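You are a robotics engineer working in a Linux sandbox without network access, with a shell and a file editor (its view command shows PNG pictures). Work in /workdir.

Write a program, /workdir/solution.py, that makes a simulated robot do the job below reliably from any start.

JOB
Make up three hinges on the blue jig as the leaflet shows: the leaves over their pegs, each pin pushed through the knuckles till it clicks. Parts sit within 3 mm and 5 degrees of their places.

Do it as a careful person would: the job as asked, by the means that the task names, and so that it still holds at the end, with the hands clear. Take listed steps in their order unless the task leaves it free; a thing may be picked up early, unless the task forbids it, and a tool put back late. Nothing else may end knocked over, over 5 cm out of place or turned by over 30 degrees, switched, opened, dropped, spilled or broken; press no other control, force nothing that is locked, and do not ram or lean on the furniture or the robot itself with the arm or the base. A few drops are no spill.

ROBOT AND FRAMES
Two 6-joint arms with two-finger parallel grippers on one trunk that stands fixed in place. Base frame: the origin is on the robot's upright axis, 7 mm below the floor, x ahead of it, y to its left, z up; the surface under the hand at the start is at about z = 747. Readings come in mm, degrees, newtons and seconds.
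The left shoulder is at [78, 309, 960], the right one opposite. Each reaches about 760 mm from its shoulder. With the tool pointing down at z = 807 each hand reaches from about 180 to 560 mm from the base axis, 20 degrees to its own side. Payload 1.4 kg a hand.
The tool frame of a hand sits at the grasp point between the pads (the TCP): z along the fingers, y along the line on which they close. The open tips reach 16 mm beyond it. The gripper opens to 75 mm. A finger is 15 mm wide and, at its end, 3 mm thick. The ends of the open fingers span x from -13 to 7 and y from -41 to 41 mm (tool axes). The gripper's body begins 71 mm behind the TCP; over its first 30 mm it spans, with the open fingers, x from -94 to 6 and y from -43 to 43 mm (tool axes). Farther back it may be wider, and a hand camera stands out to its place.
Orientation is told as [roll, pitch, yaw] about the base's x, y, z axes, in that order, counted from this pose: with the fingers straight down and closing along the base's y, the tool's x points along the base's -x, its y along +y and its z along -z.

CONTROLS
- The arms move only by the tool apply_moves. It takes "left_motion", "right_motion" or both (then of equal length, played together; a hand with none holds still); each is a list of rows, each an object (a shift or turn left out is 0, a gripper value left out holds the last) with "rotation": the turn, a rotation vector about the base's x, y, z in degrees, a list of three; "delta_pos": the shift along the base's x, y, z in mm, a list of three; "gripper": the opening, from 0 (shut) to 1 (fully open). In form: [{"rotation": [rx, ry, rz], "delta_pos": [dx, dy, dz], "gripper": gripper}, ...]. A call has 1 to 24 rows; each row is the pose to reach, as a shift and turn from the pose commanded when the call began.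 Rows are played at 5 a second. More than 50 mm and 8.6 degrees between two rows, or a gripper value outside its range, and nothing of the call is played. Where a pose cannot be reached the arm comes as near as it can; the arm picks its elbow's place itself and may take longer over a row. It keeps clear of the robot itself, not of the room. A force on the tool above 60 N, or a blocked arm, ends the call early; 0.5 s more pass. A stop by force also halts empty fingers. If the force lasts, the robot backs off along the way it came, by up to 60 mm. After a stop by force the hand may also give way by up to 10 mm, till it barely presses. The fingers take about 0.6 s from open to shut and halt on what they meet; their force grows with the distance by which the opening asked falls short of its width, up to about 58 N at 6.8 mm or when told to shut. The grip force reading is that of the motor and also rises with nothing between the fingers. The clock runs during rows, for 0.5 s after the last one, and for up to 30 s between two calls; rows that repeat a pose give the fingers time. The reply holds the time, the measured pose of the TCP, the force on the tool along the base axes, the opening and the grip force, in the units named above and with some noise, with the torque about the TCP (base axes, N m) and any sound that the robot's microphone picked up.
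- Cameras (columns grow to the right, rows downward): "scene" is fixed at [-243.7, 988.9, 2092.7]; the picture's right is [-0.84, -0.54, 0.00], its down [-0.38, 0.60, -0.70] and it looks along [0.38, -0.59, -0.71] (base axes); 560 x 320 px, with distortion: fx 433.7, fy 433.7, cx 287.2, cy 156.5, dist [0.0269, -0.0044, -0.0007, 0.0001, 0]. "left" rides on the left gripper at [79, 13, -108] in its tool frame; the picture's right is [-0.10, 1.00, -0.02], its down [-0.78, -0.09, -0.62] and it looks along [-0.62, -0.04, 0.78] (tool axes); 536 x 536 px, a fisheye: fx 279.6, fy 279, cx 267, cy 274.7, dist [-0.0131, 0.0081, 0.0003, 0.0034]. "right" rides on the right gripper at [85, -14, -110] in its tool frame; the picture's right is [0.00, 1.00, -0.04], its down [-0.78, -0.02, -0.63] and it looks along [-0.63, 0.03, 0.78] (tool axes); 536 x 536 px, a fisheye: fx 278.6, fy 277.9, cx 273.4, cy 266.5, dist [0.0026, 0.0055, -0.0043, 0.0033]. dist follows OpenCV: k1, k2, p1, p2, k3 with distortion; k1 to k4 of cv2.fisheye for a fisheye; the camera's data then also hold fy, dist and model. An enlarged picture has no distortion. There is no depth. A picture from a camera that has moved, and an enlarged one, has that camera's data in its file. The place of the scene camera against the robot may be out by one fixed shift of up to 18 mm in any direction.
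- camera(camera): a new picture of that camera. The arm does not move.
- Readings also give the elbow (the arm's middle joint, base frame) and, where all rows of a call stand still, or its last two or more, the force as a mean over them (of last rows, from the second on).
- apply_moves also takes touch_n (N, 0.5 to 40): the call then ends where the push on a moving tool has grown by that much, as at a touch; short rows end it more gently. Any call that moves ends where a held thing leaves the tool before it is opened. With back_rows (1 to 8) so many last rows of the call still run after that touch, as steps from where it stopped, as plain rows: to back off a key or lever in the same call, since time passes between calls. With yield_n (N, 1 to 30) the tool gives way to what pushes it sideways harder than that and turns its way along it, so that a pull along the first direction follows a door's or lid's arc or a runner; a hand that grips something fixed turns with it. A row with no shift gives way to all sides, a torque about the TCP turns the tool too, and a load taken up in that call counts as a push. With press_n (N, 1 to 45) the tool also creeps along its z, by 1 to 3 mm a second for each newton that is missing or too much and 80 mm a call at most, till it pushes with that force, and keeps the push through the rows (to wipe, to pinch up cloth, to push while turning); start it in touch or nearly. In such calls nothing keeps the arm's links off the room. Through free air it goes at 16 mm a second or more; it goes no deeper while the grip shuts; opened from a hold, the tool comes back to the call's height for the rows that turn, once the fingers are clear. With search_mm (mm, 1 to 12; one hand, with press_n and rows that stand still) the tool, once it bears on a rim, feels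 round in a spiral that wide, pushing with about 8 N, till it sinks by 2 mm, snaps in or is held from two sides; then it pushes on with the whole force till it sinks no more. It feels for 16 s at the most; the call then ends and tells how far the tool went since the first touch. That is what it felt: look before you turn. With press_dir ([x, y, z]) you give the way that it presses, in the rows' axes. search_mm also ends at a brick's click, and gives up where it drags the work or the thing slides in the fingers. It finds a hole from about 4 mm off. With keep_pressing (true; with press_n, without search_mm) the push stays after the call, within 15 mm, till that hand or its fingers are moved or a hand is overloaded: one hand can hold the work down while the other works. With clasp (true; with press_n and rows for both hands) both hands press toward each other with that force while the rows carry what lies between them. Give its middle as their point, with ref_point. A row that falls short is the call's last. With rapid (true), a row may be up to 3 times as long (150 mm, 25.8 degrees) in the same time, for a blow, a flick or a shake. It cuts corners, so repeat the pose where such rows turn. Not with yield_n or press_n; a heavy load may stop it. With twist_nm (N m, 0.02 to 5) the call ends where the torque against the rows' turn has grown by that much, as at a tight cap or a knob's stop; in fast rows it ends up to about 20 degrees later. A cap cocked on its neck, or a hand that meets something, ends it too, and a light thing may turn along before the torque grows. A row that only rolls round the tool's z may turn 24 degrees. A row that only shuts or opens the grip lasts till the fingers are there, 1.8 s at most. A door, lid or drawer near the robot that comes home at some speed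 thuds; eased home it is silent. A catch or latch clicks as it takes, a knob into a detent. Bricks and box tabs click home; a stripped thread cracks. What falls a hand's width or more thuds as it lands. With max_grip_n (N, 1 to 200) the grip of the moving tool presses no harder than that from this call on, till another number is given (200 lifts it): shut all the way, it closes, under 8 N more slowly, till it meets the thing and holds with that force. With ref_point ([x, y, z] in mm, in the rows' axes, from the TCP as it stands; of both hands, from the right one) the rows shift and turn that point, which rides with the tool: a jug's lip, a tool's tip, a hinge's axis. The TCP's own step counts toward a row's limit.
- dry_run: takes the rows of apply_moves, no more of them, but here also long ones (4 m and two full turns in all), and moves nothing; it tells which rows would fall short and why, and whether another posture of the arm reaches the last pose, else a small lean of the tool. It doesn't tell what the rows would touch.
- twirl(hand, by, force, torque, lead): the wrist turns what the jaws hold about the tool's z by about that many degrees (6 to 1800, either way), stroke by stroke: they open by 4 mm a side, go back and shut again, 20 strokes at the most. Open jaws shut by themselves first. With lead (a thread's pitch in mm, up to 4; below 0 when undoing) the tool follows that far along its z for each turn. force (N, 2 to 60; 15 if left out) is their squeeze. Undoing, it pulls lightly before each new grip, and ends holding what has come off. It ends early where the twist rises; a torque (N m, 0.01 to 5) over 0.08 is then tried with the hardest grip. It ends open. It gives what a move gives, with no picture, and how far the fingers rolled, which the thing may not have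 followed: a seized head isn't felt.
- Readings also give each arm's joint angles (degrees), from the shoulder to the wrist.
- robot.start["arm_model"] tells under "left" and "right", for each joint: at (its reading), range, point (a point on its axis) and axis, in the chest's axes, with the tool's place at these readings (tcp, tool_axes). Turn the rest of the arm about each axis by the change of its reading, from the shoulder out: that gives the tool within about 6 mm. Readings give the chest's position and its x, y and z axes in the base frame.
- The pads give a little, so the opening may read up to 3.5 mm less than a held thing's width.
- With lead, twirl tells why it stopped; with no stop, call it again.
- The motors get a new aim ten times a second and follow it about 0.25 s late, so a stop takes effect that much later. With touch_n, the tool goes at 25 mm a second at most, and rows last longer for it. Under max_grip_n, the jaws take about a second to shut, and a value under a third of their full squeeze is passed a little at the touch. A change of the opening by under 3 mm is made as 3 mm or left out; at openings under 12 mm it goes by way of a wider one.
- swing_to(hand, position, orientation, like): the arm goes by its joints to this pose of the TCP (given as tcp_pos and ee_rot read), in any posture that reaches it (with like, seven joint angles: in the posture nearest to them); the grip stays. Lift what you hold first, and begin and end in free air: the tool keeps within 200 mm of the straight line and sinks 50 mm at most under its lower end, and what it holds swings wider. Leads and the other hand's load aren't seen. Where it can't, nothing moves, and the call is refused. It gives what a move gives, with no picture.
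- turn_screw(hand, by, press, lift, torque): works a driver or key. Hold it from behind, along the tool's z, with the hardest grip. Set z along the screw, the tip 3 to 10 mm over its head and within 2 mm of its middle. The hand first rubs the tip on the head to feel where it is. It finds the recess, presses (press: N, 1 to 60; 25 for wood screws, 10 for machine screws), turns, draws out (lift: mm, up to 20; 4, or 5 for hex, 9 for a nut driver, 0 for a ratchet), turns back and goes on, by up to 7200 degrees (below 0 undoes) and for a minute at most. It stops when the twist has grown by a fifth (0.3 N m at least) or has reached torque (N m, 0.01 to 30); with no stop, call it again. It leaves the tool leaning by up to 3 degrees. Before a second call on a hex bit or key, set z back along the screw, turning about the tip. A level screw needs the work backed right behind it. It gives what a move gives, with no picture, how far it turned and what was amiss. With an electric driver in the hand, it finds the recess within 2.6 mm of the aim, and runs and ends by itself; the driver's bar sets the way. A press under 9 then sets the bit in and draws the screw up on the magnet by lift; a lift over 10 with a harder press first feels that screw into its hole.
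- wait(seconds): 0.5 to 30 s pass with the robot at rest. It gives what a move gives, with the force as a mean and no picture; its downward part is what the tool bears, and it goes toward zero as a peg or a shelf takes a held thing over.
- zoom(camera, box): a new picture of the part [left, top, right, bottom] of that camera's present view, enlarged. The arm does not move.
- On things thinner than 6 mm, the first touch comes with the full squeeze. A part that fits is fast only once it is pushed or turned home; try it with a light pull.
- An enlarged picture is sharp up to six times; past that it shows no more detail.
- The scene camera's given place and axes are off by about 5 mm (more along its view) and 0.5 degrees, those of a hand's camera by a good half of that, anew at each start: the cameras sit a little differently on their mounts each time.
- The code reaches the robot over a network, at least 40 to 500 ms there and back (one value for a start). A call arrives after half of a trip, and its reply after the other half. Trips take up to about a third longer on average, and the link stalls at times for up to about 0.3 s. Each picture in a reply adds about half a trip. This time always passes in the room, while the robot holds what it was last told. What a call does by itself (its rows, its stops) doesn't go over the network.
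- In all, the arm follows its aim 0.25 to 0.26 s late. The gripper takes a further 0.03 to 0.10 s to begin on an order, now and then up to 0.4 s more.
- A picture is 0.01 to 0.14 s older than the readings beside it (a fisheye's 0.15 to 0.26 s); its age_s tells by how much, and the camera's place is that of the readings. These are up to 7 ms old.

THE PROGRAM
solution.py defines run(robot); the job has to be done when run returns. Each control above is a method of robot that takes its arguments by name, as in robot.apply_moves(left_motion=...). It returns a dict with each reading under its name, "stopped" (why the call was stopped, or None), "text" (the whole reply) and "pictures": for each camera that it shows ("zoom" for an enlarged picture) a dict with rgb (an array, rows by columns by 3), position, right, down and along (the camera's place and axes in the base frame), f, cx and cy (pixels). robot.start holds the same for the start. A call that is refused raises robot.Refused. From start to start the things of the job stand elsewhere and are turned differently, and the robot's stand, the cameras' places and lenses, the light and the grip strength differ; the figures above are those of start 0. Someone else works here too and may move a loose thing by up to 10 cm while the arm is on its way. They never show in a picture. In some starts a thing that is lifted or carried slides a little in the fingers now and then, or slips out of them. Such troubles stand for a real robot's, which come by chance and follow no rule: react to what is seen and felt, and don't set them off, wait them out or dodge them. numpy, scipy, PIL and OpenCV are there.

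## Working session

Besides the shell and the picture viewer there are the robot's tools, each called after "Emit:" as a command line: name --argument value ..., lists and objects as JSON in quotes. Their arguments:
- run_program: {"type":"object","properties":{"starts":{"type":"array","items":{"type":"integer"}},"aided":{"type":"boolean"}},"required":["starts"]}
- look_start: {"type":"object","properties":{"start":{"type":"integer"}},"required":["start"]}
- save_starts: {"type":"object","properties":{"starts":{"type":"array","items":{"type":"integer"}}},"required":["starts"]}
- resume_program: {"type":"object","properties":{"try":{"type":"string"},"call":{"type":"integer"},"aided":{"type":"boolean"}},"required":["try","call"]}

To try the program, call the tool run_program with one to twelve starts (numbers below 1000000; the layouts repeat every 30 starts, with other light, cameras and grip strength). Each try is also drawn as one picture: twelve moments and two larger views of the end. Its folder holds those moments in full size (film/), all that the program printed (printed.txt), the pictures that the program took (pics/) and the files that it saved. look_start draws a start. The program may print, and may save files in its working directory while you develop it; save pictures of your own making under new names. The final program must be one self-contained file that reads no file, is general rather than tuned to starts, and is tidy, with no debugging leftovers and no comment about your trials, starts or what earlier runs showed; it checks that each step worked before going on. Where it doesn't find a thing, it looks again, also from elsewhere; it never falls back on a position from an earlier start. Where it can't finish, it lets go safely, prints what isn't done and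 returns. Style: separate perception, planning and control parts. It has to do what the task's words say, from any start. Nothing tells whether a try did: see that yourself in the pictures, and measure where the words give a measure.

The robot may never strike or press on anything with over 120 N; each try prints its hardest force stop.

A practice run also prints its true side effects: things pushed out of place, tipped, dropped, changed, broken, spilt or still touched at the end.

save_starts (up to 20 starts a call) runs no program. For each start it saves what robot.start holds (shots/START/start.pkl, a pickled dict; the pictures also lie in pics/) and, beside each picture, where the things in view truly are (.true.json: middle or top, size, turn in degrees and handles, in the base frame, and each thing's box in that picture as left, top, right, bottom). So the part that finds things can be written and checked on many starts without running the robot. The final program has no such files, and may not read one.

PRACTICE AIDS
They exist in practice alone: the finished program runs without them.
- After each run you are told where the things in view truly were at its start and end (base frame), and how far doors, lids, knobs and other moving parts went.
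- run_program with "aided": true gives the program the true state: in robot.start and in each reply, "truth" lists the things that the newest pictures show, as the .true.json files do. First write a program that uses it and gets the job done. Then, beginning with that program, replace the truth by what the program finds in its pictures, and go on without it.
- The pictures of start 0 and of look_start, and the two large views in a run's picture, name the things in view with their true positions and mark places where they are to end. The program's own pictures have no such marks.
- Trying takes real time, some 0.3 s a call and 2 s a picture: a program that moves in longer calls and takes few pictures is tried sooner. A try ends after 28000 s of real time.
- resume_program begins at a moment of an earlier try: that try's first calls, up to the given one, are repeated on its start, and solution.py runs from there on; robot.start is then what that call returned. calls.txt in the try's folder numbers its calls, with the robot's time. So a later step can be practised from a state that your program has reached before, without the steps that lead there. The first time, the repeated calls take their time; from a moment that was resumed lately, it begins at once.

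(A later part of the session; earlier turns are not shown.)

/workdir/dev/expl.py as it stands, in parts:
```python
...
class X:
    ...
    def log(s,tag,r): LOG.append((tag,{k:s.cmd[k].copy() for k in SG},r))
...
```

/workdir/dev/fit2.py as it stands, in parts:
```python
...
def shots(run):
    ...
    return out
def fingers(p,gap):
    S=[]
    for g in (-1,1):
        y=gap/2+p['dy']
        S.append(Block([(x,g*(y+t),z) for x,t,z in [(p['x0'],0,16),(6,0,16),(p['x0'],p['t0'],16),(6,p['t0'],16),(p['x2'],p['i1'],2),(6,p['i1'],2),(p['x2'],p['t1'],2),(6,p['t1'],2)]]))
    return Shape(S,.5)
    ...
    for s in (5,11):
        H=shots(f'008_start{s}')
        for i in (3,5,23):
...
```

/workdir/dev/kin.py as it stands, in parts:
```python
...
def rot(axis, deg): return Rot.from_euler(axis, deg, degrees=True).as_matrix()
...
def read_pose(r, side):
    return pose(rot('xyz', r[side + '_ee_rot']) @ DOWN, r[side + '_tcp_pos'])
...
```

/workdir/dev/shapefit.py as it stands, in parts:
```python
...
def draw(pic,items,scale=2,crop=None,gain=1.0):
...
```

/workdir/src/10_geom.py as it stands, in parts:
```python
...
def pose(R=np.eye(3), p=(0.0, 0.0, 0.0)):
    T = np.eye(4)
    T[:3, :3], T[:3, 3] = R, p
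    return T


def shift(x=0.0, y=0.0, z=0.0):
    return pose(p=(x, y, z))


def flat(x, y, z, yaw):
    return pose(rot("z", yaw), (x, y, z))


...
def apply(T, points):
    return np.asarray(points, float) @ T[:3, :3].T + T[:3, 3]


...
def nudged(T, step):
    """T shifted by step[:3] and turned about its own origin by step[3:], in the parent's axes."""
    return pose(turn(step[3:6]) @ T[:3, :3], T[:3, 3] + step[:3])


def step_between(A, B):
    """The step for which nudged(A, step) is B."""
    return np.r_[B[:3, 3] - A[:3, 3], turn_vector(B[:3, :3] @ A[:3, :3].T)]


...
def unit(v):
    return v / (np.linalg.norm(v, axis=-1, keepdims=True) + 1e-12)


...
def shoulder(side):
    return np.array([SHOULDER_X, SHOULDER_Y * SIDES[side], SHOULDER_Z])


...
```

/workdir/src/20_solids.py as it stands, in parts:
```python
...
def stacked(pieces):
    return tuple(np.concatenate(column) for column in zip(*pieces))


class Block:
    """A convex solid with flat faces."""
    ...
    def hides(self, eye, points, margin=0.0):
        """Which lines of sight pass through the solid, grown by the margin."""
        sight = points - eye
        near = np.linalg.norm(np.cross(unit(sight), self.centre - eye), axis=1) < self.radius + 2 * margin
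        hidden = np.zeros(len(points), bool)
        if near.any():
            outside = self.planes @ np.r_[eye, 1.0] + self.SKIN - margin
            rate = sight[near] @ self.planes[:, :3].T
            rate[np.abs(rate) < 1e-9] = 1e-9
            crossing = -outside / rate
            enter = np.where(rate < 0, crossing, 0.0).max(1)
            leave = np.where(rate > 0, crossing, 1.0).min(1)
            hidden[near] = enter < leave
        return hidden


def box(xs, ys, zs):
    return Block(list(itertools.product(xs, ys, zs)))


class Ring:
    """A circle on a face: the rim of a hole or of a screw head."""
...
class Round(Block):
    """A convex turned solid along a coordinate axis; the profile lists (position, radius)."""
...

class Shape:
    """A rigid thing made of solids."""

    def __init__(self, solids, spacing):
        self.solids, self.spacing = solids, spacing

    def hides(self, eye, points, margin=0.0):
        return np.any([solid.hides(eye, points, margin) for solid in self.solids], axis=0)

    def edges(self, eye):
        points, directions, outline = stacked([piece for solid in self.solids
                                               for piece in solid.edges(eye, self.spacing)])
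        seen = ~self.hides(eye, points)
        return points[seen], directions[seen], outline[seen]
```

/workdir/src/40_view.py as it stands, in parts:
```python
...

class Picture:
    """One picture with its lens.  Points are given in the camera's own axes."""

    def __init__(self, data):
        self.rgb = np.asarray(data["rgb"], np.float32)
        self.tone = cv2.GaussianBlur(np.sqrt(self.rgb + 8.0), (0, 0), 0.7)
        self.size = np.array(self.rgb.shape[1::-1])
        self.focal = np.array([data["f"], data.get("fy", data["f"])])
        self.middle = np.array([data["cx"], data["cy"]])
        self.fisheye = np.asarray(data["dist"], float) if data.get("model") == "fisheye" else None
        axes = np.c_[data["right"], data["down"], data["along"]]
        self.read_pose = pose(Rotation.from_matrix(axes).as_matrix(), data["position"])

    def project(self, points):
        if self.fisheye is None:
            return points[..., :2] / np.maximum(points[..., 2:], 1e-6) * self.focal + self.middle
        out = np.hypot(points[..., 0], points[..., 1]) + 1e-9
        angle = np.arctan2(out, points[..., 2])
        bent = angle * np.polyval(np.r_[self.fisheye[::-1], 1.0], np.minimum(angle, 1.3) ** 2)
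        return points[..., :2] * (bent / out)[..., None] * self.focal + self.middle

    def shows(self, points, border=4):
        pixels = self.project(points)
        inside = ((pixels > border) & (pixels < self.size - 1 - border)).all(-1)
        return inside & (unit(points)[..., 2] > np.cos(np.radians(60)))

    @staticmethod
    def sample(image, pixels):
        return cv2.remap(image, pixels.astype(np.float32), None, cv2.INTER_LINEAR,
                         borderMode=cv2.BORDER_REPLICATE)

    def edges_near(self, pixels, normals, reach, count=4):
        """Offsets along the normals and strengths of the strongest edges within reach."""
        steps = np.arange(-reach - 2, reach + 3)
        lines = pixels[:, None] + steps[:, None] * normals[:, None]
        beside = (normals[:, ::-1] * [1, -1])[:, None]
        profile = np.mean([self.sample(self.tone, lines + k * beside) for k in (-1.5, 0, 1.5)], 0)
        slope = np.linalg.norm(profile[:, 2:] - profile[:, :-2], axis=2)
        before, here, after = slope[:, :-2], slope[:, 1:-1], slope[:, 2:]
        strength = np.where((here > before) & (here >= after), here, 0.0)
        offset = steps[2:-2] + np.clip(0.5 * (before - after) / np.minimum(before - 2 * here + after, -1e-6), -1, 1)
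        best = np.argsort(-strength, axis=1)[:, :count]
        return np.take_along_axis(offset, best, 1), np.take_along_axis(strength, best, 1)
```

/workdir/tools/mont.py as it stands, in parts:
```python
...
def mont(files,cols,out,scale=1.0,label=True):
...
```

View /tmp/m.png

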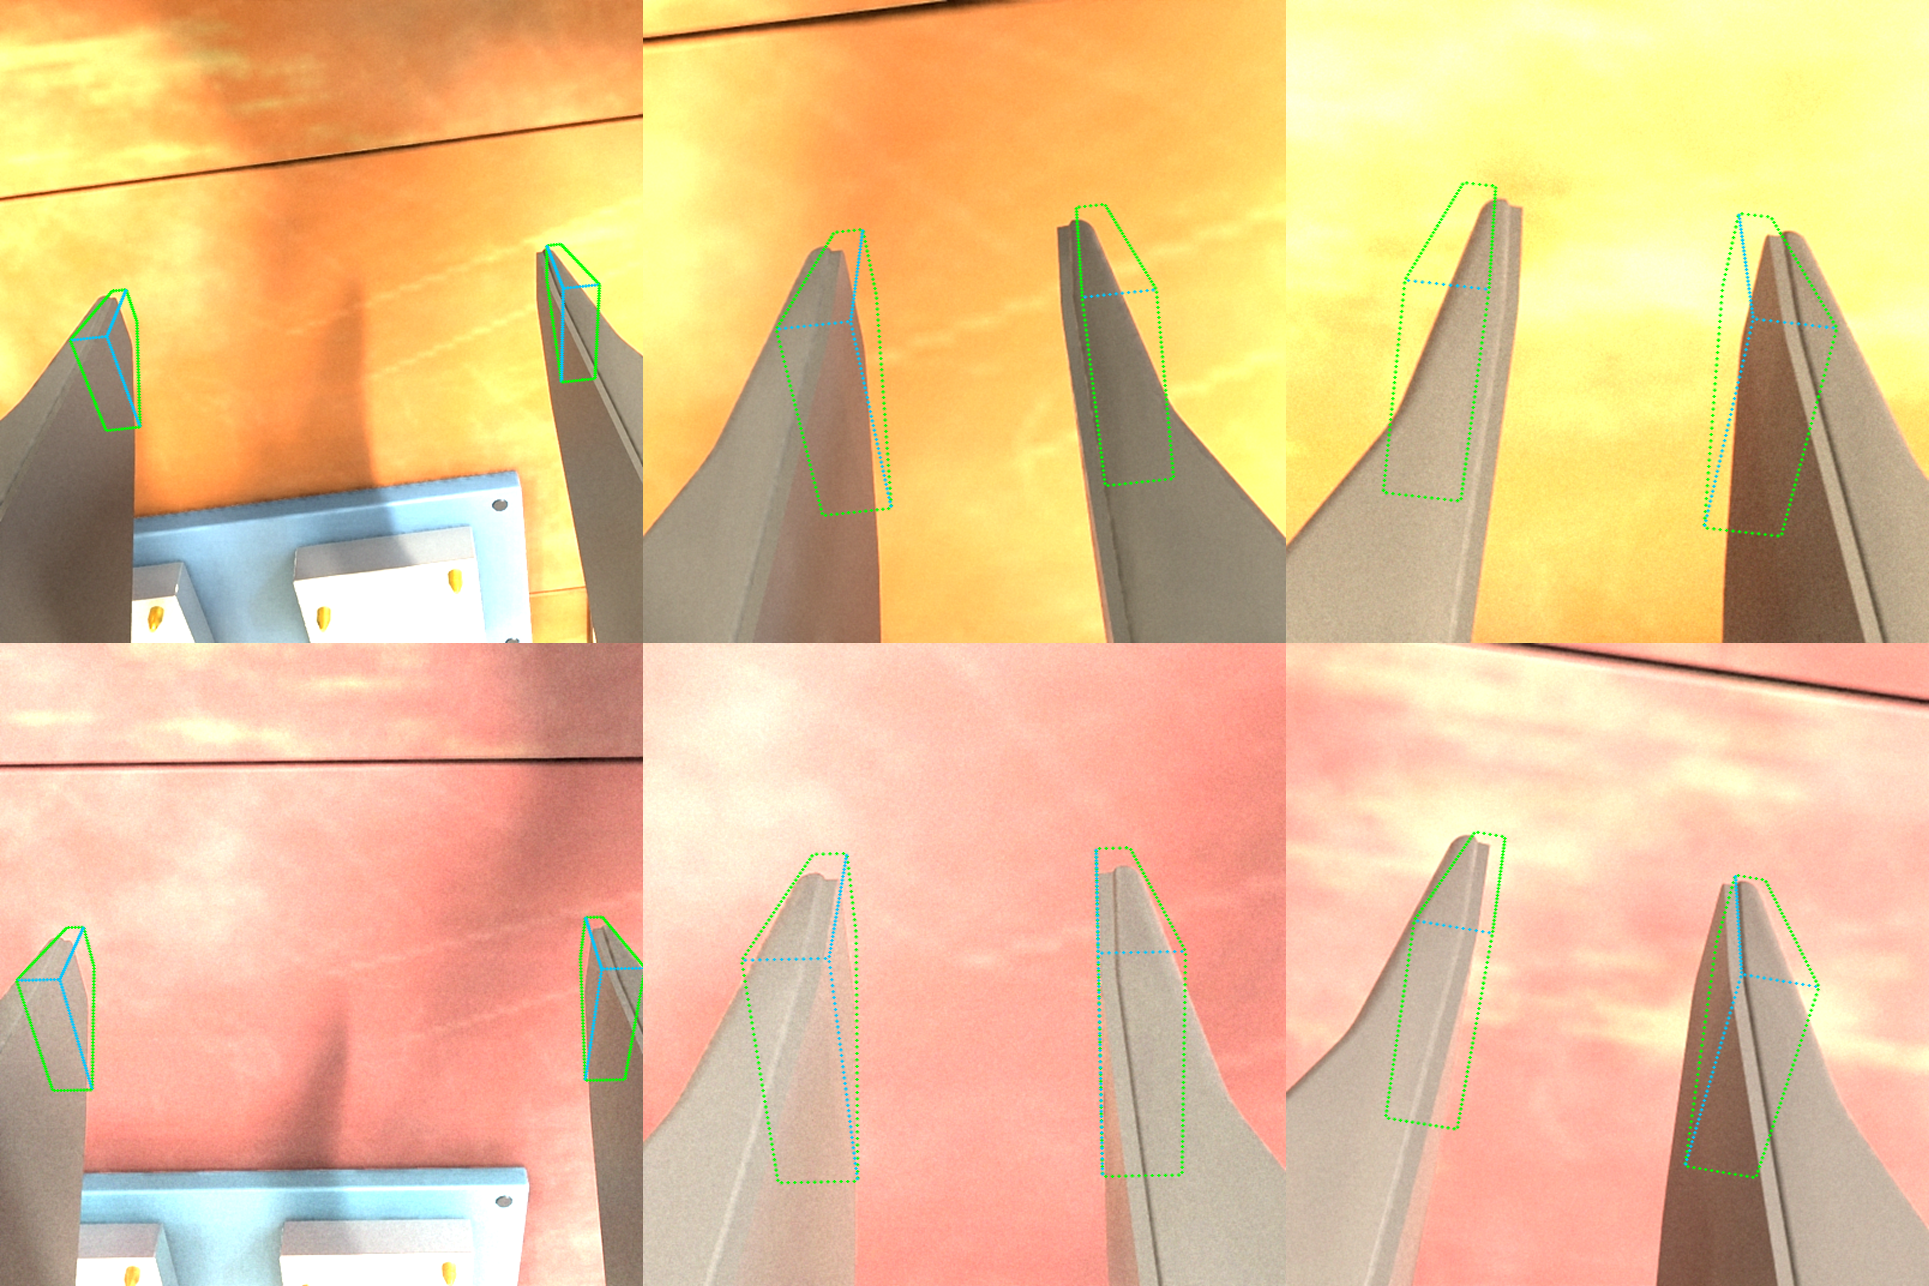

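```bash
cd /workdir; python3 - <<'E'
s=open('src/20_solids.py').read()
i=s.index('class Shape:')
s=s[:i]+'''class Shape:
    """A rigid thing made of solids, drawn at some scale."""

    def __init__(self, solids, spacing, scale=1.0):
        self.solids, self.spacing, self.scale = solids, spacing, scale

    def scaled(self, scale):
        return Shape(self.solids, self.spacing, scale)

    def hides(self, eye, points, margin=0.0):
        eye, points = eye / self.scale, points / self.scale
        return np.any([solid.hides(eye, points, margin) for solid in self.solids], axis=0)

    def edges(self, eye):
        points, directions, outline = stacked([piece for solid in self.solids
                                               for piece in solid.edges(eye / self.scale, self.spacing)])
        points = points * self.scale
        seen = ~self.hides(eye, points)
        return points[seen], directions[seen], outline[seen]


'''
s=s.replace('''def box(xs''','''class Bulk(Block):
    """A solid that is only roughly known: it hides things but offers no edges."""

    def edges(self, eye, spacing):
        return []


def box(xs''').replace("def box(xs, ys, zs):\n    return Block(","def box(xs, ys, zs, solid=Block):\n    return solid(")
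s=s.replace("near = np.linalg.norm(np.cross(unit(sight), self.centre - eye), axis=1) < self.radius + 2 * margin",
"towards = self.centre - eye\n        near = towards @ towards - (unit(sight) @ towards) ** 2 < (self.radius + 2 * margin) ** 2")
open('src/20_solids.py','w').write(s)
s=open('src/40_view.py').read()
i=s.index('    def shows(')
s=s[:i]+'''    def shows(self, points, border=4):
        pixels = self.project(points)
        inside = ((pixels > border) & (pixels < self.size - 1 - border)).all(-1)
        return inside & (unit(points)[..., 2] > np.cos(np.radians(LENS_HALF_ANGLE)))

    @staticmethod
    def sample(image, pixels):
        return cv2.remap(image, pixels.astype(np.float32), None, cv2.INTER_LINEAR,
                         borderMode=cv2.BORDER_REPLICATE)

    def edges_near(self, pixels, normals, reach):
        """Offsets along the normals and weights (0 to 1) of the clearest edges within reach."""
        steps = np.arange(-reach - 2, reach + 3)
        lines = pixels[:, None] + steps[:, None] * normals[:, None]
        beside = (normals[:, ::-1] * [1, -1])[:, None]
        left, centre, right = (self.sample(self.tone, lines + k * beside) for k in (-1.5, 0, 1.5))
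        profile = (left + centre + right) / 3
        slope = np.linalg.norm(profile[:, 2:] - profile[:, :-2], axis=2)
        sideways = np.linalg.norm((left - right)[:, 2:-2], axis=2) / 1.5
        before, here, after = slope[:, :-2], slope[:, 1:-1], slope[:, 2:]
        strength = np.where((here > before) & (here >= after), np.maximum(here - sideways, 0), 0.0)
        offset = steps[2:-2] + 0.5 * (before - after) / np.minimum(before - 2 * here + after, -1e-6)
        best = np.argsort(-strength, axis=1)[:, :2 + reach // 4]
        strength = np.take_along_axis(strength, best, 1)
        offset = np.where(strength > 0, np.take_along_axis(offset, best, 1), 0.0)
        return offset, strength ** 2 / (strength ** 2 + self.grain ** 2)


class Outline:
    """The visible edge points of a shape at pose T, and the picture's edges near them."""

    def __init__(self, picture, shape, T, covers):
        points, directions, outline = shape.edges(inv(T)[:3, 3])
        seen = picture.shows(apply(T, points))
        for cover, place, margin in covers:
            seen &= ~cover.hides(inv(place)[:3, 3], apply(inv(place) @ T, points), margin)
        self.picture, self.share, self.points = picture, seen.mean(), points[seen]
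        self.weights = np.where(outline[seen], 1.0, 0.4)
        there = apply(T, self.points)
        self.pixels = picture.project(there)
        flow = np.stack([picture.project(there + 0.01 * axis) - self.pixels for axis in T[:3, :3].T], 1) / 0.01
        self.normals = unit(np.einsum("nij,ni->nj", flow, directions[seen]))[:, ::-1] * [1, -1]
        gain = np.einsum("nij,nj->ni", flow, self.normals)
        self.jacobian = np.c_[gain, np.radians(np.cross(self.points, gain))]
        self.offsets = self.clarity = None

    def measure(self, reach):
        self.offsets, self.clarity = self.picture.edges_near(self.pixels, self.normals, reach)

    def support(self, step, width):
        """How well each edge point is matched after the step."""
        miss = self.offsets - (self.jacobian @ step)[:, None]
        return (self.clarity * np.exp(-0.5 * (miss / width) ** 2)).max(1)

    def search(self, slack, reach):
        """The step, within the slack, that puts the most points on edges (annealed sampling)."""
        random = np.random.default_rng(0)
        some = random.permutation(len(self.points))[:300]
        jacobian, weights = self.jacobian[some] * slack, self.weights[some] / self.weights[some].sum()
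        miss = np.arange(-reach - 3, reach + 3.25, 0.5)[:, None] - self.offsets[some, None]
        trials = np.r_[np.zeros((1, 6)), random.normal(size=(1199, 6))]
        for width in np.geomspace(max(1.0, reach / 7), 0.9, 6):
            table = (self.clarity[some, None] * np.exp(-0.5 * (miss / width) ** 2)).max(2)
            cells = np.clip(2 * (trials @ jacobian.T + reach + 3) + 0.5, 0, table.shape[1] - 1).astype(int)
            merit = table[np.arange(len(some)), cells] @ weights - 0.003 * (trials ** 2).sum(1)
            best = trials[np.argsort(-merit)[:24]]
            spread = np.linalg.cholesky(np.linalg.inv(jacobian.T * weights @ jacobian * 5 / width ** 2 + 4 * np.eye(6)))
            trials = np.r_[best, np.repeat(best, 24, 0) + random.normal(size=(576, 6)) @ spread.T]
        return best[0] * slack

    def settle(self, drift, slack, width):
        """Robust least squares step and its information; drift is the way already gone from the guess."""
        step, rows = np.zeros(6), np.arange(len(self.points))
        trust = min(1.0, 150 / len(rows)) / EDGE_ERROR ** 2
        for scale in np.geomspace(width, 0.8, 5):
            miss = self.offsets - (self.jacobian @ step)[:, None]
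            weight = self.clarity / (1 + (miss / scale) ** 2) ** 2
            nearest = weight.argmax(1)
            weighted = self.jacobian.T * weight[rows, nearest] * self.weights * trust
            information = weighted @ self.jacobian + np.diag(slack ** -2)
            step = np.linalg.solve(information, weighted @ self.offsets[rows, nearest] - drift / slack ** 2)
        return step, information


class Fit:
    """A shape fitted to a picture from a guess of its pose in the camera's axes.

    slack is the guess's uncertainty (shifts, turns) in the shape's own axes; covers lists
    (shape, pose, margin) of things that may hide it.  score is the matched share of its edges.
    """

    def __init__(self, picture, shape, guess, slack, covers=()):
        slack = np.asarray(slack, float)
        self.pose, self.score, self.share, self.doubt = guess, 0.0, 0.0, slack
        self.points, self.support = np.zeros((0, 3)), np.zeros(0)
        for width in (None, 2.5, 1.2):
            outline = Outline(picture, shape, self.pose, covers)
            if len(outline.points) < 25:
                return
            if width is None:
                sway = np.percentile(np.linalg.norm(outline.jacobian * slack, axis=1), 80)
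                reach = int(np.clip(2.5 * sway, 4, 60))
                outline.measure(reach)
                step = outline.search(slack, reach)
            else:
                outline.measure(int(2 * width + 1))
                step, information = outline.settle(step_between(np.eye(4), inv(guess) @ self.pose), slack, width)
            self.pose = self.pose @ nudged(np.eye(4), step)
        self.points, self.support = outline.points, outline.support(step, 1.0)
        self.score, self.share = np.average(self.support, weights=outline.weights), outline.share
        self.doubt = np.sqrt(np.diag(np.linalg.inv(information)))


'''
s=s.replace('''class Picture:''','''LENS_HALF_ANGLE = 59.0
EDGE_ERROR = 0.5  # pixels


class Picture:''').replace('''        self.size =''','''        self.grain = max(0.25, 2.0 * np.median(np.linalg.norm(self.tone[2::4] - self.tone[:-2:4], axis=2)))
        self.size =''')
open('src/40_view.py','w').write(s)
E
cat > dev/fit3.py <<'E'
exec(open('/workdir/dev/fit2.py').read().split("def fingers")[0])
S=[0,1,2,3,5,6,7,8,9,10,11,14]
def fingers(p,gap):
    out=[]
    for g in (-1,1):
        y=gap/2+p['dy']
        out.append(Block([(x,g*(y+t),z) for x,t,z in [(p['x0'],0,p['z']),(p['x1'],0,p['z']),(p['x0'],p['t0'],p['z']),(p['x1'],p['t0'],p['z']),(p['x2'],p['i1'],-10),(p['x3'],p['i1'],-10),(p['x2'],p['t1'],-10),(p['x3'],p['t1'],-10)]]))
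        out.append(box((-30,6),(g*(y-1),g*(y+10)),(-12,-9.5),Bulk))
    return Shape(out,.5)
p=dict(dy=0,x0=-3,x1=4.5,z=15.5,t0=2.5,x2=-26,x3=5,t1=7.5,i1=0.3)
V=[]
for s in S:
    H=shots(f'008_start{s}')
    for i in (3,21):
        hs=[H[i],H[i+2]]; pcs=[Picture(h['data']) for h in hs]; G=inv(pcs[0].read_pose)@hs[0]['tool']
        f=Fit(pcs[0],fingers(p,75),G,[2.5,2.5,2.5,.25,.25,.25]); V.append([pcs,G,f.pose,f.score])
print(np.array([v[3] for v in V]))
free=list(p)
for it in range(6):
    rows=[]; n=len(free); N=n+6*len(V)
    H=np.zeros((N,N)); b=np.zeros(N); sc=[]
    for j,gap in enumerate((75,18.75)):
        sh=fingers(p,gap); shs=[fingers({**p,k:p[k]+1e-3},gap) for k in free]
        for vi,(pcs,G,T,_) in enumerate(V):
            pic=pcs[j]; eye=inv(T)[:3,3]; raw=lambda s:stacked([q for so in s.solids for q in so.edges(eye,s.spacing)])
            P,D,O=raw(sh); o=Outline(pic,sh,T,()); ok=~sh.hides(eye,P)&pic.shows(apply(T,P)); o.measure(8)
            J=np.zeros((ok.sum(),N)); J[:,n+6*vi:][:,:6]=o.jacobian
            for i,s2 in enumerate(shs):
                P2=raw(s2)[0]
                if len(P2)==len(P): J[:,i]=((pic.project(apply(T,P2[ok]))-o.pixels)*o.normals).sum(1)/1e-3
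            r=o.offsets[:,0]; W=o.clarity[:,0]*O[ok]/(1+(r/(3 if it<2 else 1))**2)**2*(1,.2)[j]
            H+=J.T@(J*W[:,None]); b+=J.T@(W*r); sc.append(np.sqrt((W*r*r).sum()/W.sum()))
    sl=np.array([2.5,2.5,2.5,.25,.25,.25]); dr=np.array([step_between(np.eye(4),inv(v[1])@v[2]) for v in V])
    H+=np.diag(np.r_[np.full(n,.3),np.tile(sl**-2,len(V))]); b[n:]-=(dr/sl**2).ravel(); x=np.linalg.solve(H,b)
    for i,k in enumerate(free): p[k]+=x[i]
    for vi,v in enumerate(V): v[2]=v[2]@nudged(np.eye(4),x[n+6*vi:][:6])
    print(np.mean(sc[:24]),np.mean(sc[24:]),{k:round(float(v),2) for k,v in p.items()})
print(dr.mean(0),dr.std(0),np.abs(dr).max(0))
for pcs,G,T,_ in V[:10]:
    f=Fit(pcs[0],fingers(p,75),G,sl); print(round(f.score,2),step_between(np.eye(4),inv(T)@f.pose),f.doubt)
E
time python3 dev/fit3.py
```

```text
[0.59 0.6  0.58 0.62 0.6  0.6  0.61 0.63 0.65 0.63 0.62 0.6  0.61 0.62 0.64 0.61 0.61 0.6  0.63 0.62 0.6  0.62 0.62 0.63]
0.7936084667013086 1.738788383959774 {'dy': 0.09, 'x0': -4.0, 'x1': 5.86, 'z': 15.89, 't0': 2.49, 'x2': -27.82, 'x3': 5.17, 't1': 7.7, 'i1': 0.13}
0.7286035885704921 1.4111716162214654 {'dy': 0.09, 'x0': -5.39, 'x1': 5.73, 'z': 15.15, 't0': 2.73, 'x2': -27.59, 'x3': 5.31, 't1': 7.54, 'i1': 0.16}
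0.288388783569742 0.852524764629394 {'dy': 0.12, 'x0': -5.71, 'x1': 5.65, 'z': 15.05, 't0': 2.74, 'x2': -27.69, 'x3': 5.23, 't1': 7.53, 'i1': 0.17}
0.24714469619974297 0.8519346877389306 {'dy': 0.14, 'x0': -5.85, 'x1': 5.59, 'z': 15.08, 't0': 2.75, 'x2': -27.76, 'x3': 5.21, 't1': 7.5, 'i1': 0.16}
0.2438844319207675 0.8081033164740049 {'dy': 0.15, 'x0': -5.92, 'x1': 5.54, 'z': 15.13, 't0': 2.76, 'x2': -27.78, 'x3': 5.21, 't1': 7.48, 'i1': 0.15}
0.24403599372734983 0.7850850123814611 {'dy': 0.16, 'x0': -5.96, 'x1': 5.51, 'z': 15.17, 't0': 2.76, 'x2': -27.78, 'x3': 5.22, 't1': 7.45, 'i1': 0.14}
[-0.01 -0.08  0.   -0.02 -0.01  0.02] [2.73 1.39 3.39 0.18 0.1  0.14] [5.4  2.63 7.52 0.36 0.19 0.3 ]
0.76 [ 0.02 -0.04 -0.07 -0.1   0.02 -0.06] [0.04 0.05 0.06 0.11 0.17 0.11]
0.85 [ 0.01 -0.03 -0.   -0.05  0.06 -0.07] [0.04 0.04 0.06 0.08 0.15 0.09]
0.82 [-0.03  0.09  0.02  0.17  0.04  0.18] [0.04 0.05 0.06 0.11 0.16 0.1 ]
0.87 [ 0.02  0.03 -0.01  0.04  0.04  0.06] [0.02 0.04 0.06 0.08 0.14 0.09]
0.82 [-0.02  0.   -0.03  0.    0.09  0.01] [0.03 0.05 0.05 0.11 0.17 0.1 ]
0.87 [ 0.02 -0.03  0.   -0.05 -0.03 -0.06] [0.03 0.05 0.05 0.1  0.16 0.09]
0.84 [-0.01  0.08  0.04  0.14 -0.02  0.16] [0.03 0.05 0.06 0.09 0.14 0.1 ]
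0.87 [ 0.03  0.03 -0.02  0.04 -0.02  0.05] [0.03 0.05 0.06 0.1  0.14 0.09]
0.87 [ 0.05 -0.04 -0.02 -0.05  0.   -0.08] [0.03 0.04 0.07 0.09 0.14 0.1 ]
0.87 [ 0.03  0.01 -0.04  0.02 -0.02  0.  ] [0.04 0.04 0.06 0.09 0.15 0.09]
real	0m4.427s
user	0m8.368s
sys	0m0.304s
```

```bash
cd /workdir; cat > src/30_parts.py <<'E'
# ======================================================================================
# Geometry: the parts, at nominal size.  A leaf's origin lies under the middle of the hinge
# axis, which is x; the jig's lies on its middle pad; a pin's lies on its shoulder.
# ======================================================================================

TWO, ONE, PIN = "two-knuckle leaf", "one-knuckle leaf", "hinge pin"

LEAF_HALF, PLATE_INNER, PLATE_OUTER, PLATE = 35.0, 6.05, 34.85, 2.35
KNUCKLE, BORE, HOLE, PEG_Y, PEG_HEIGHT = 5.5, 3.1, 2.47, 22.0, 6.8
PLATE_SIDE = {TWO: 1.0, ONE: -1.0}
PEG_X = {TWO: 23.0, ONE: 13.0}
KNUCKLE_SPANS = {TWO: [(-LEAF_HALF, -12.45), (12.45, LEAF_HALF)], ONE: [(-11.6, 11.6)]}
PIN_SHANK = [(0.0, 2.72), (66.6, 2.72), (69.8, 1.27)]
PIN_HEAD = [(-11.2, 3.5), (-8.2, 5.47), (0.0, 5.47)]
PIN_LENGTH = PIN_SHANK[-1][0]
STATION_Y = (96.0, 0.0, -96.0)
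JIG_HALF, PAD_HALF, PAD_FOOT, TABLE = (43.0, 142.4), (28.0, 29.0), -14.0, -22.0
FINGER_END, FINGER_FRONT, FINGER_BACK, FULL_GAP = 15.15, 5.5, -6.0, 75.0


def leaf_shape(kind):
    side = PLATE_SIDE[kind]
    solids = [box((-LEAF_HALF, LEAF_HALF), (side * PLATE_INNER, side * PLATE_OUTER), (0, PLATE))]
    solids += [Ring((x, side * PEG_Y, PLATE), 2, HOLE) for x in (-PEG_X[kind], PEG_X[kind])]
    for span in KNUCKLE_SPANS[kind]:
        solids.append(Round((0, 0, KNUCKLE), 0, [(x, KNUCKLE) for x in span]))
        solids.append(box((span[0] - 0.2, span[1] + 0.2), (side, side * 6.4), (-0.2, PLATE + 0.2), Bulk))
        solids += [Ring((x, 0, KNUCKLE), 0, BORE) for x in span]
    return Shape(solids, 1.2)


def jig_shape():
    solids = [box((-JIG_HALF[0], JIG_HALF[0]), (-JIG_HALF[1], JIG_HALF[1]), (TABLE, PAD_FOOT))]
    solids += [Ring((x, y, PAD_FOOT + 0.1), 2, 2.6) for x in (-36.0, 36.0) for y in (-135.5, 135.5)]
    for y in STATION_Y:
        solids.append(box((-PAD_HALF[0], PAD_HALF[0]), (y - PAD_HALF[1], y + PAD_HALF[1]), (PAD_FOOT, 0)))
        solids += [Round((sign * PEG_X[kind], y + PLATE_SIDE[kind] * PEG_Y, 0), 2,
                         [(0, 2.06), (3.0, 2.06), (PEG_HEIGHT, 0.7)])
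                   for kind in (TWO, ONE) for sign in (-1, 1)]
    return Shape(solids, 2.0)


def hand_shape(gap):
    """The fingers and the gripper's body in the tool frame."""
    def finger(side, *levels):
        return [(x, side * (gap / 2 + y), z) for z, xs, ys in levels for x in xs for y in ys]

    solids = [box((-94, 7), (-50, 50), (-110, -52), Bulk), box((-80, -10), (-32, 32), (-260, -100), Bulk)]
    for side in (-1, 1):
        solids.append(Block(finger(side, (FINGER_END, (FINGER_BACK, FINGER_FRONT), (0.16, 2.92)),
                                   (-10.0, (-27.8, 5.2), (0.3, 7.6)))))
        solids.append(Bulk(finger(side, (-9.5, (-28.5, 6), (-0.2, 8)), (-56, (-75, 7), (0, 32)))))
    return Shape(solids, 0.6)


SHAPES = {TWO: leaf_shape(TWO), ONE: leaf_shape(ONE), "jig": jig_shape(),
          PIN: Shape([Round((0, 0, 0), 0, PIN_SHANK), Round((0, 0, 0), 0, PIN_HEAD)], 0.8)}


E
cat > src/50_find.py <<'E'
# ======================================================================================
# Perception: finding the jig and the loose parts
# ======================================================================================

def top_view(picture, camera, origin, size, cell):
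    """The picture as it falls on the plane z = 0 of the pose origin: rows along x, columns along y."""
    xs, ys = np.meshgrid(np.arange(0, size[0], cell), np.arange(0, size[1], cell), indexing="ij")
    points = apply(inv(camera) @ origin, np.dstack([xs, ys, np.zeros_like(xs)]))
    return picture.sample(cv2.GaussianBlur(picture.rgb, (0, 0), 0.8), picture.project(points)), points


def find_jig(picture, camera, height, jig, covers):
    """Fit the jig, found as a blue quadrilateral near the given height, or return None."""
    origin, cell = shift(150, -650, height), 2.0
    colours, points = top_view(picture, camera, origin, (750, 1300), cell)
    red, green, blue = np.moveaxis(colours, 2, 0)
    mask = (blue > 1.2 * red + 3) & (green > red) & picture.shows(points)
    mask = cv2.morphologyEx(mask.astype(np.uint8), cv2.MORPH_OPEN, np.ones((2, 2)))
    hulls = [cv2.convexHull(c) for c in cv2.findContours(mask, cv2.RETR_EXTERNAL, cv2.CHAIN_APPROX_SIMPLE)[0]]
    corners = jig.scale * np.array([(sx * JIG_HALF[0], sy * JIG_HALF[1], TABLE if sx < 0 else PAD_FOOT)
                                    for sy in (-1, 1) for sx in (-1, 1)])
    fits = []
    for hull in hulls:
        if not 0.5 < cv2.contourArea(hull) * cell ** 2 / (4 * JIG_HALF[0] * JIG_HALF[1]) < 2.5:
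            continue
        quad = cv2.approxPolyN(hull.astype(np.float32), 4).reshape(4, 2)[:, ::-1]
        quad = apply(origin, np.c_[quad[np.argsort(quad[:, 1])] * cell, np.zeros(4)])
        quad = np.concatenate([end[np.argsort(end[:, 0])] for end in (quad[:2], quad[2:])])
        sights = unit(quad - camera[:3, 3])
        start = shift(*quad.mean(0))

        def misses(step):
            seen = unit(apply(nudged(start, step), corners) - camera[:3, 3])
            return np.r_[(seen - sights).ravel() / 0.008, step[3:5] / 4.0]

        guess = inv(camera) @ nudged(start, least_squares(misses, np.zeros(6)).x)
        rough = Fit(picture, jig, guess, [4, 4, 5, 1.5, 3, 1.5], covers)
        fits.append(Fit(picture, jig, rough.pose, [1.5, 1.5, 2, 0.7, 2, 0.5], covers))
    best = max(fits, key=lambda fit: fit.score, default=None)
    return best if best and best.score > 0.5 and best.share > 0.6 else None


E
cat > dev/lib.py <<'E'
import sys,pickle,glob,time,os
for f in sorted(glob.glob('/workdir/src/*.py')): exec(compile(open(f).read(),f,'exec'))
exec(open('/workdir/dev/shapefit.py').read().split('\n',2)[2])
exec(open('/workdir/dev/fit2.py').read().split('\n',1)[1].split("def fingers")[0])
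S=[0,1,2,3,5,6,7,8,9,10,11,14]
def things(h): t=h['truth']; return t['things'] if isinstance(t,dict) else t
E
cat > dev/fit4.py <<'E'
exec(open('/workdir/dev/lib.py').read())
R={}
for s in S:
    H=shots(f'008_start{s}'); th=things(H[0]); sc=([t['size'][2] for t in th if t['name']==PIN][0]+[t['size'][2] for t in th if t['name']==TWO][0])/151
    jig=SHAPES['jig'].scaled(sc); line=''; X={}
    for i in (3,21):
        pc=Picture(H[i]['data']); X[H[i]['side']]=Fit(pc,hand_shape(75),inv(pc.read_pose)@H[i]['tool'],[3,2,4,.2,.2,.2]).pose
    out=[]
    for i,h in enumerate(H):
        if i%18 not in (1,6,7,8,9,10,11) or i>30: continue
        pc=Picture(h['data']); t=time.time(); cov=[(hand_shape(h['gap']),X[h['side']],1.5)]
        f=find_jig(pc,pc.read_pose,750,jig,cov); m=' '
        if f is None and out:
            m='*'; f=Fit(pc,jig,inv(pc.read_pose)@last,[6,6,6,2,2,2],cov); f=Fit(pc,jig,f.pose,[2,2,2,1,1,1],cov)
        line+=f' {f.score:.2f}{m}' if f else ' none '
        if f and f.score>.5: last=pc.read_pose@f.pose; out.append((i,f.pose,f.score,f.doubt))
    print(s,round(sc,3),line,round(time.time()-t,2)); R[s]=(sc,X,out)
pickle.dump(R,open('/tmp/jigfits.pkl','wb'))
E
time python3 dev/fit4.py
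```

```text
0 1.013  none  none  none  none  0.53  0.71* 0.72* 0.70* 0.70* 0.62* 0.73* 0.50  0.72* 0.67* 0.2
1 1.053  0.64  0.71* 0.66* 0.72* 0.69* 0.71* 0.64* 0.37* 0.32* 0.40* 0.25* 0.30* 0.27* 0.33* 0.22
2 1.04  0.57  0.61* 0.61* 0.65* 0.63* 0.65* 0.55  0.71* 0.76* 0.73* 0.75* 0.75* 0.75* 0.57  0.13
3 1.026  none  none  none  none  none  none  none  none  none  none  none  none  none  none  0.13
5 1.113  none  none  none  none  0.73  0.76* 0.70* 0.62* 0.66* 0.59* 0.63* 0.66* 0.67* 0.55* 0.23
6 1.046  none  none  none  none  0.73  0.77* 0.73* 0.75* 0.74* 0.73* 0.74* 0.73* 0.73* 0.64* 0.21
7 1.073  0.69  0.74* 0.71* 0.76* 0.75  0.76* 0.69  0.78  0.74* 0.72* 0.74* 0.76* 0.74* 0.71* 0.21
8 1.106  none  none  none  none  0.71  0.76* 0.55  0.51  0.76* 0.71* 0.73* 0.75* 0.76* 0.72* 0.23
9 1.086  0.65  0.72* 0.67* 0.71* 0.69  0.72* 0.64* 0.67* 0.64* 0.67* 0.68* 0.68* 0.71* 0.59* 0.22
10 1.046  none  none  none  none  none  none  none  none  none  none  none  none  none  none  0.04
11 1.04  none  none  none  none  none  none  none  none  none  none  none  none  none  none  0.12
14 1.013  none  none  none  none  0.72  0.72* 0.67* 0.69  0.73* 0.65* 0.74* 0.73* 0.73* 0.59* 0.2
real	0m32.081s
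user	1m2.791s
sys	0m0.547s
```

```bash
cd /workdir; export OMP_NUM_THREADS=1 OPENBLAS_NUM_THREADS=1; sed -i '1i import os; os.environ["OPENBLAS_NUM_THREADS"]="1"' dev/lib.py; cat > /tmp/a.py <<'E'
exec(open('/workdir/dev/lib.py').read())
F0=Fit; log=[]
class Fit(F0):
    def __init__(s,p,sh,g,sl,cov=()):
        super().__init__(p,sh,g,sl,cov); log.append((sh,g,s)); print('  ',round(s.score,2),round(s.share,2),step_between(np.eye(4),inv(g)@s.pose),round(p.grain,2))
ims=[]
for s,i in ((3,1),(3,6),(11,1),(10,19),(5,1),(6,6)):
    h=shots(f'008_start{s}')[i]; pc=Picture(h['data']); log.clear(); print(s,i)
    find_jig(pc,pc.read_pose,750,SHAPES['jig'].scaled(1.05),[])
    if log: ims+=[draw(pc,[(log[0][0],log[0][1])],1.5,gain=1.5)[:330],draw(pc,[(log[0][0],log[1][2].pose)],1.5,gain=1.5)[:330]]
mont(ims[:6],2,'/tmp/m.png')
E
python3 /tmp/a.py
```

```text
3 1
   0.22 1.0 [-5.56  3.23 -4.69 -0.65 -2.46 -3.44] 0.41
   0.23 1.0 [-0.79  0.22  0.32  0.83  0.3  -0.74] 0.41
3 6
   0.25 1.0 [-2.72 -3.09 -2.59 -2.12 -2.86 -2.63] 0.41
   0.25 1.0 [-0.66  0.03 -0.27 -0.41 -1.7   0.01] 0.41
11 1
   0.35 1.0 [-4.04  1.38  0.28 -2.35 -7.46 -0.78] 0.32
   0.35 1.0 [-0.72  1.96  0.5  -0.26 -0.22 -0.26] 0.32
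10 19
   0.28 1.0 [-7.11 -1.33 -0.3   1.84 -2.2   0.78] 0.27
   0.28 1.0 [-0.34 -0.22  0.21  0.05  0.02  0.08] 0.27
5 1
   0.22 1.0 [-4.86  8.39  1.2  -0.53 -0.73  0.54] 0.25
   0.22 1.0 [-0.84  1.03  0.86 -0.09  0.56 -0.11] 0.25
6 6
   0.32 1.0 [-3.94 -1.37 -1.46 -2.8  -6.96 -2.31] 0.25
   0.33 1.0 [ 0.44  0.13 -0.46 -0.38 -2.38 -0.29] 0.25
```

View /tmp/m.png

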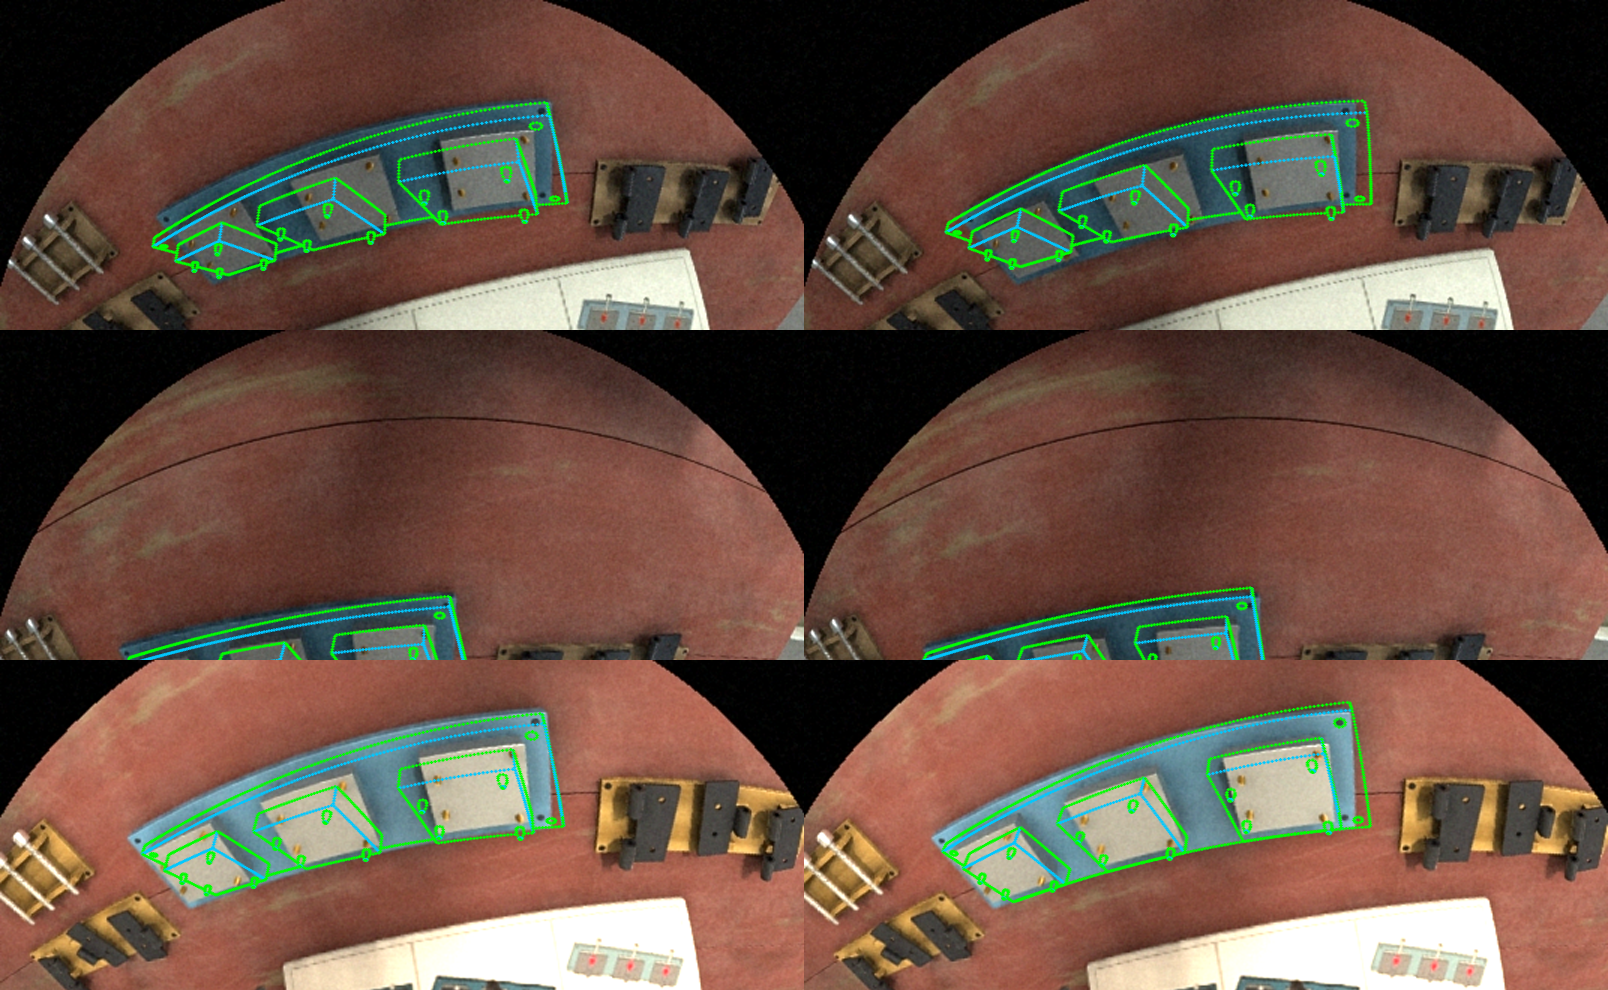

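```bash
cd /workdir; cat > /tmp/a.py <<'E'
exec(open('/workdir/dev/lib.py').read())
ims=[]
for s,i in ((3,1),(11,1),(10,19)):
    h=shots(f'008_start{s}')[i]; pc=Picture(h['data'])
    c,p=top_view(pc,pc.read_pose,shift(150,-650,750),(750,1300),2.0)
    red, green, blue = np.moveaxis(c, 2, 0)
    mask = ((blue > 1.2 * red + 3) & (green > red) & pc.shows(p)).astype(np.uint8)
    hull=max([cv2.convexHull(c) for c in cv2.findContours(mask, cv2.RETR_EXTERNAL, cv2.CHAIN_APPROX_SIMPLE)[0]],key=cv2.contourArea)
    q=cv2.approxPolyN(hull.astype(np.float32), 4).reshape(4, 2); print(q.ravel())
    im=np.clip(c*1.5,0,255).astype(np.uint8); im[mask>0]=(0,0,255); cv2.polylines(im,[q.astype(np.int32)],True,(0,255,0)); ims.append(im[60:300])
mont(ims,3,'/tmp/m.png')
E
python3 /tmp/a.py
```

```text
[465.44 180.76 318.74 205.21 312.07 158.5  458.13 134.49]
[457.22 171.99 341.81 199.64 296.94 164.29 447.23 128.01]
[332.7  201.46 234.75 218.75 226.72 178.59 378.03 152.9 ]
```

View /tmp/m.png

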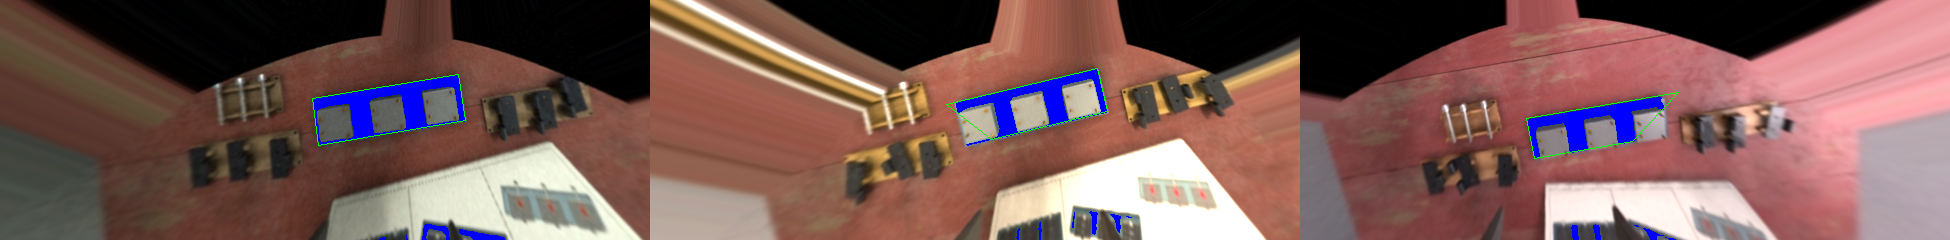

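```bash
cd /workdir; python3 - <<'E'
s=open('src/50_find.py').read()
i=s.index('def find_jig')
s=s[:i]+'''def find_jig(picture, camera, height, jig, covers):
    """Fit the jig, found as a blue oblong near the given height, or return None."""
    origin, cell = shift(150, -650, height), 2.0
    colours, points = top_view(picture, camera, origin, (750, 1300), cell)
    red, green, blue = np.moveaxis(colours, 2, 0)
    mask = ((blue > 1.15 * red + 3) & (green > red) & picture.shows(points)).astype(np.uint8)
    mask = cv2.morphologyEx(cv2.medianBlur(mask, 3), cv2.MORPH_CLOSE, np.ones((5, 5)))
    eye, fits = camera[:3, 3], []
    for contour in cv2.findContours(mask, cv2.RETR_EXTERNAL, cv2.CHAIN_APPROX_SIMPLE)[0]:
        corners = apply(origin, np.c_[cv2.boxPoints(cv2.minAreaRect(contour))[:, ::-1] * cell, np.zeros(4)])
        short, long = sorted(np.diff(corners[:3], axis=0), key=np.linalg.norm)
        growth = (np.linalg.norm(long) + cell) / (2 * JIG_HALF[1] * jig.scale)
        if not (0.75 < growth < 1.3 and 55 < np.linalg.norm(short) < 150):
            continue
        middle = eye + (corners.mean(0) - eye) / growth
        guess = flat(*middle, np.degrees(np.arctan(-long[0] / (long[1] + 1e-9)))) @ shift(z=-PAD_FOOT * jig.scale)
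        for roll in (0, -3, 3):
            fit = Fit(picture, jig, inv(camera) @ guess @ pose(rot("x", roll)), [4, 5, 5, 2, 3, 2], covers)
            for slack in ([3, 3, 4, 1.5, 3, 1], [1.5, 1.5, 2, 0.7, 2, 0.5]):
                fit = Fit(picture, jig, fit.pose, slack, covers)
            fits.append(fit)
            if fit.score > 0.62:
                break
    best = max(fits, key=lambda fit: fit.score, default=None)
    return best if best and best.score > 0.5 and best.share > 0.6 else None


'''
open('src/50_find.py','w').write(s)
E
time python3 dev/fit4.py
```

```text
0 1.013  0.65  0.71  0.68  0.75* 0.74* 0.71  0.72* 0.71  0.69  0.62  0.73* 0.73  0.72  0.67* 0.47
1 1.053  0.66  0.71  0.66* 0.72* 0.69* 0.71  0.63* 0.76  0.75  0.65  0.74  0.74  0.73  0.65* 0.49
2 1.04  0.57  0.61  0.61* 0.65  0.63  0.65  0.55  0.71  0.76  0.73* 0.75  0.75  0.75  0.69  0.15
3 1.026  0.63  0.65  0.63* 0.67* 0.66  0.67  0.60* 0.62* 0.71  0.67* 0.73* 0.73  0.72  0.55* 0.84
5 1.113  0.71  0.76  0.72* 0.75* 0.74* 0.76  0.70* 0.62* 0.66  0.59* 0.63* 0.66  0.66* 0.55* 0.48
6 1.046  0.69  0.73  0.69* 0.78* 0.75  0.77  0.73* 0.75  0.74  0.72* 0.74* 0.73  0.73  0.64* 0.85
7 1.073  0.69  0.74  0.70  0.76* 0.75* 0.76  0.69* 0.78  0.74  0.72* 0.74* 0.76  0.74  0.71* 0.45
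8 1.106  0.76  0.77  0.75* 0.74* 0.72  0.76  0.71  0.58  0.75  0.72  0.73* 0.75* 0.76  0.72* 0.11
9 1.086  0.65  0.72  0.67* 0.71* 0.70* 0.72  0.64* 0.67  0.64  0.67* 0.68  0.68  0.71  0.59* 0.51
10 1.046  0.56  0.62  0.60* 0.69* 0.63  0.65  0.57  0.77  0.76  0.72* 0.72  0.75  0.76  0.66  0.17
11 1.04  0.68  0.73  0.70* 0.77* 0.76* 0.76  0.72* 0.66* 0.64  0.65* 0.74* 0.71  0.74  0.55* 0.49
14 1.013  none  0.72  0.68* 0.71* 0.74  0.72  0.67* 0.69  0.73  0.65* 0.74* 0.73  0.73  0.59* 0.5
real	0m50.026s
user	0m49.919s
sys	0m0.330s
```

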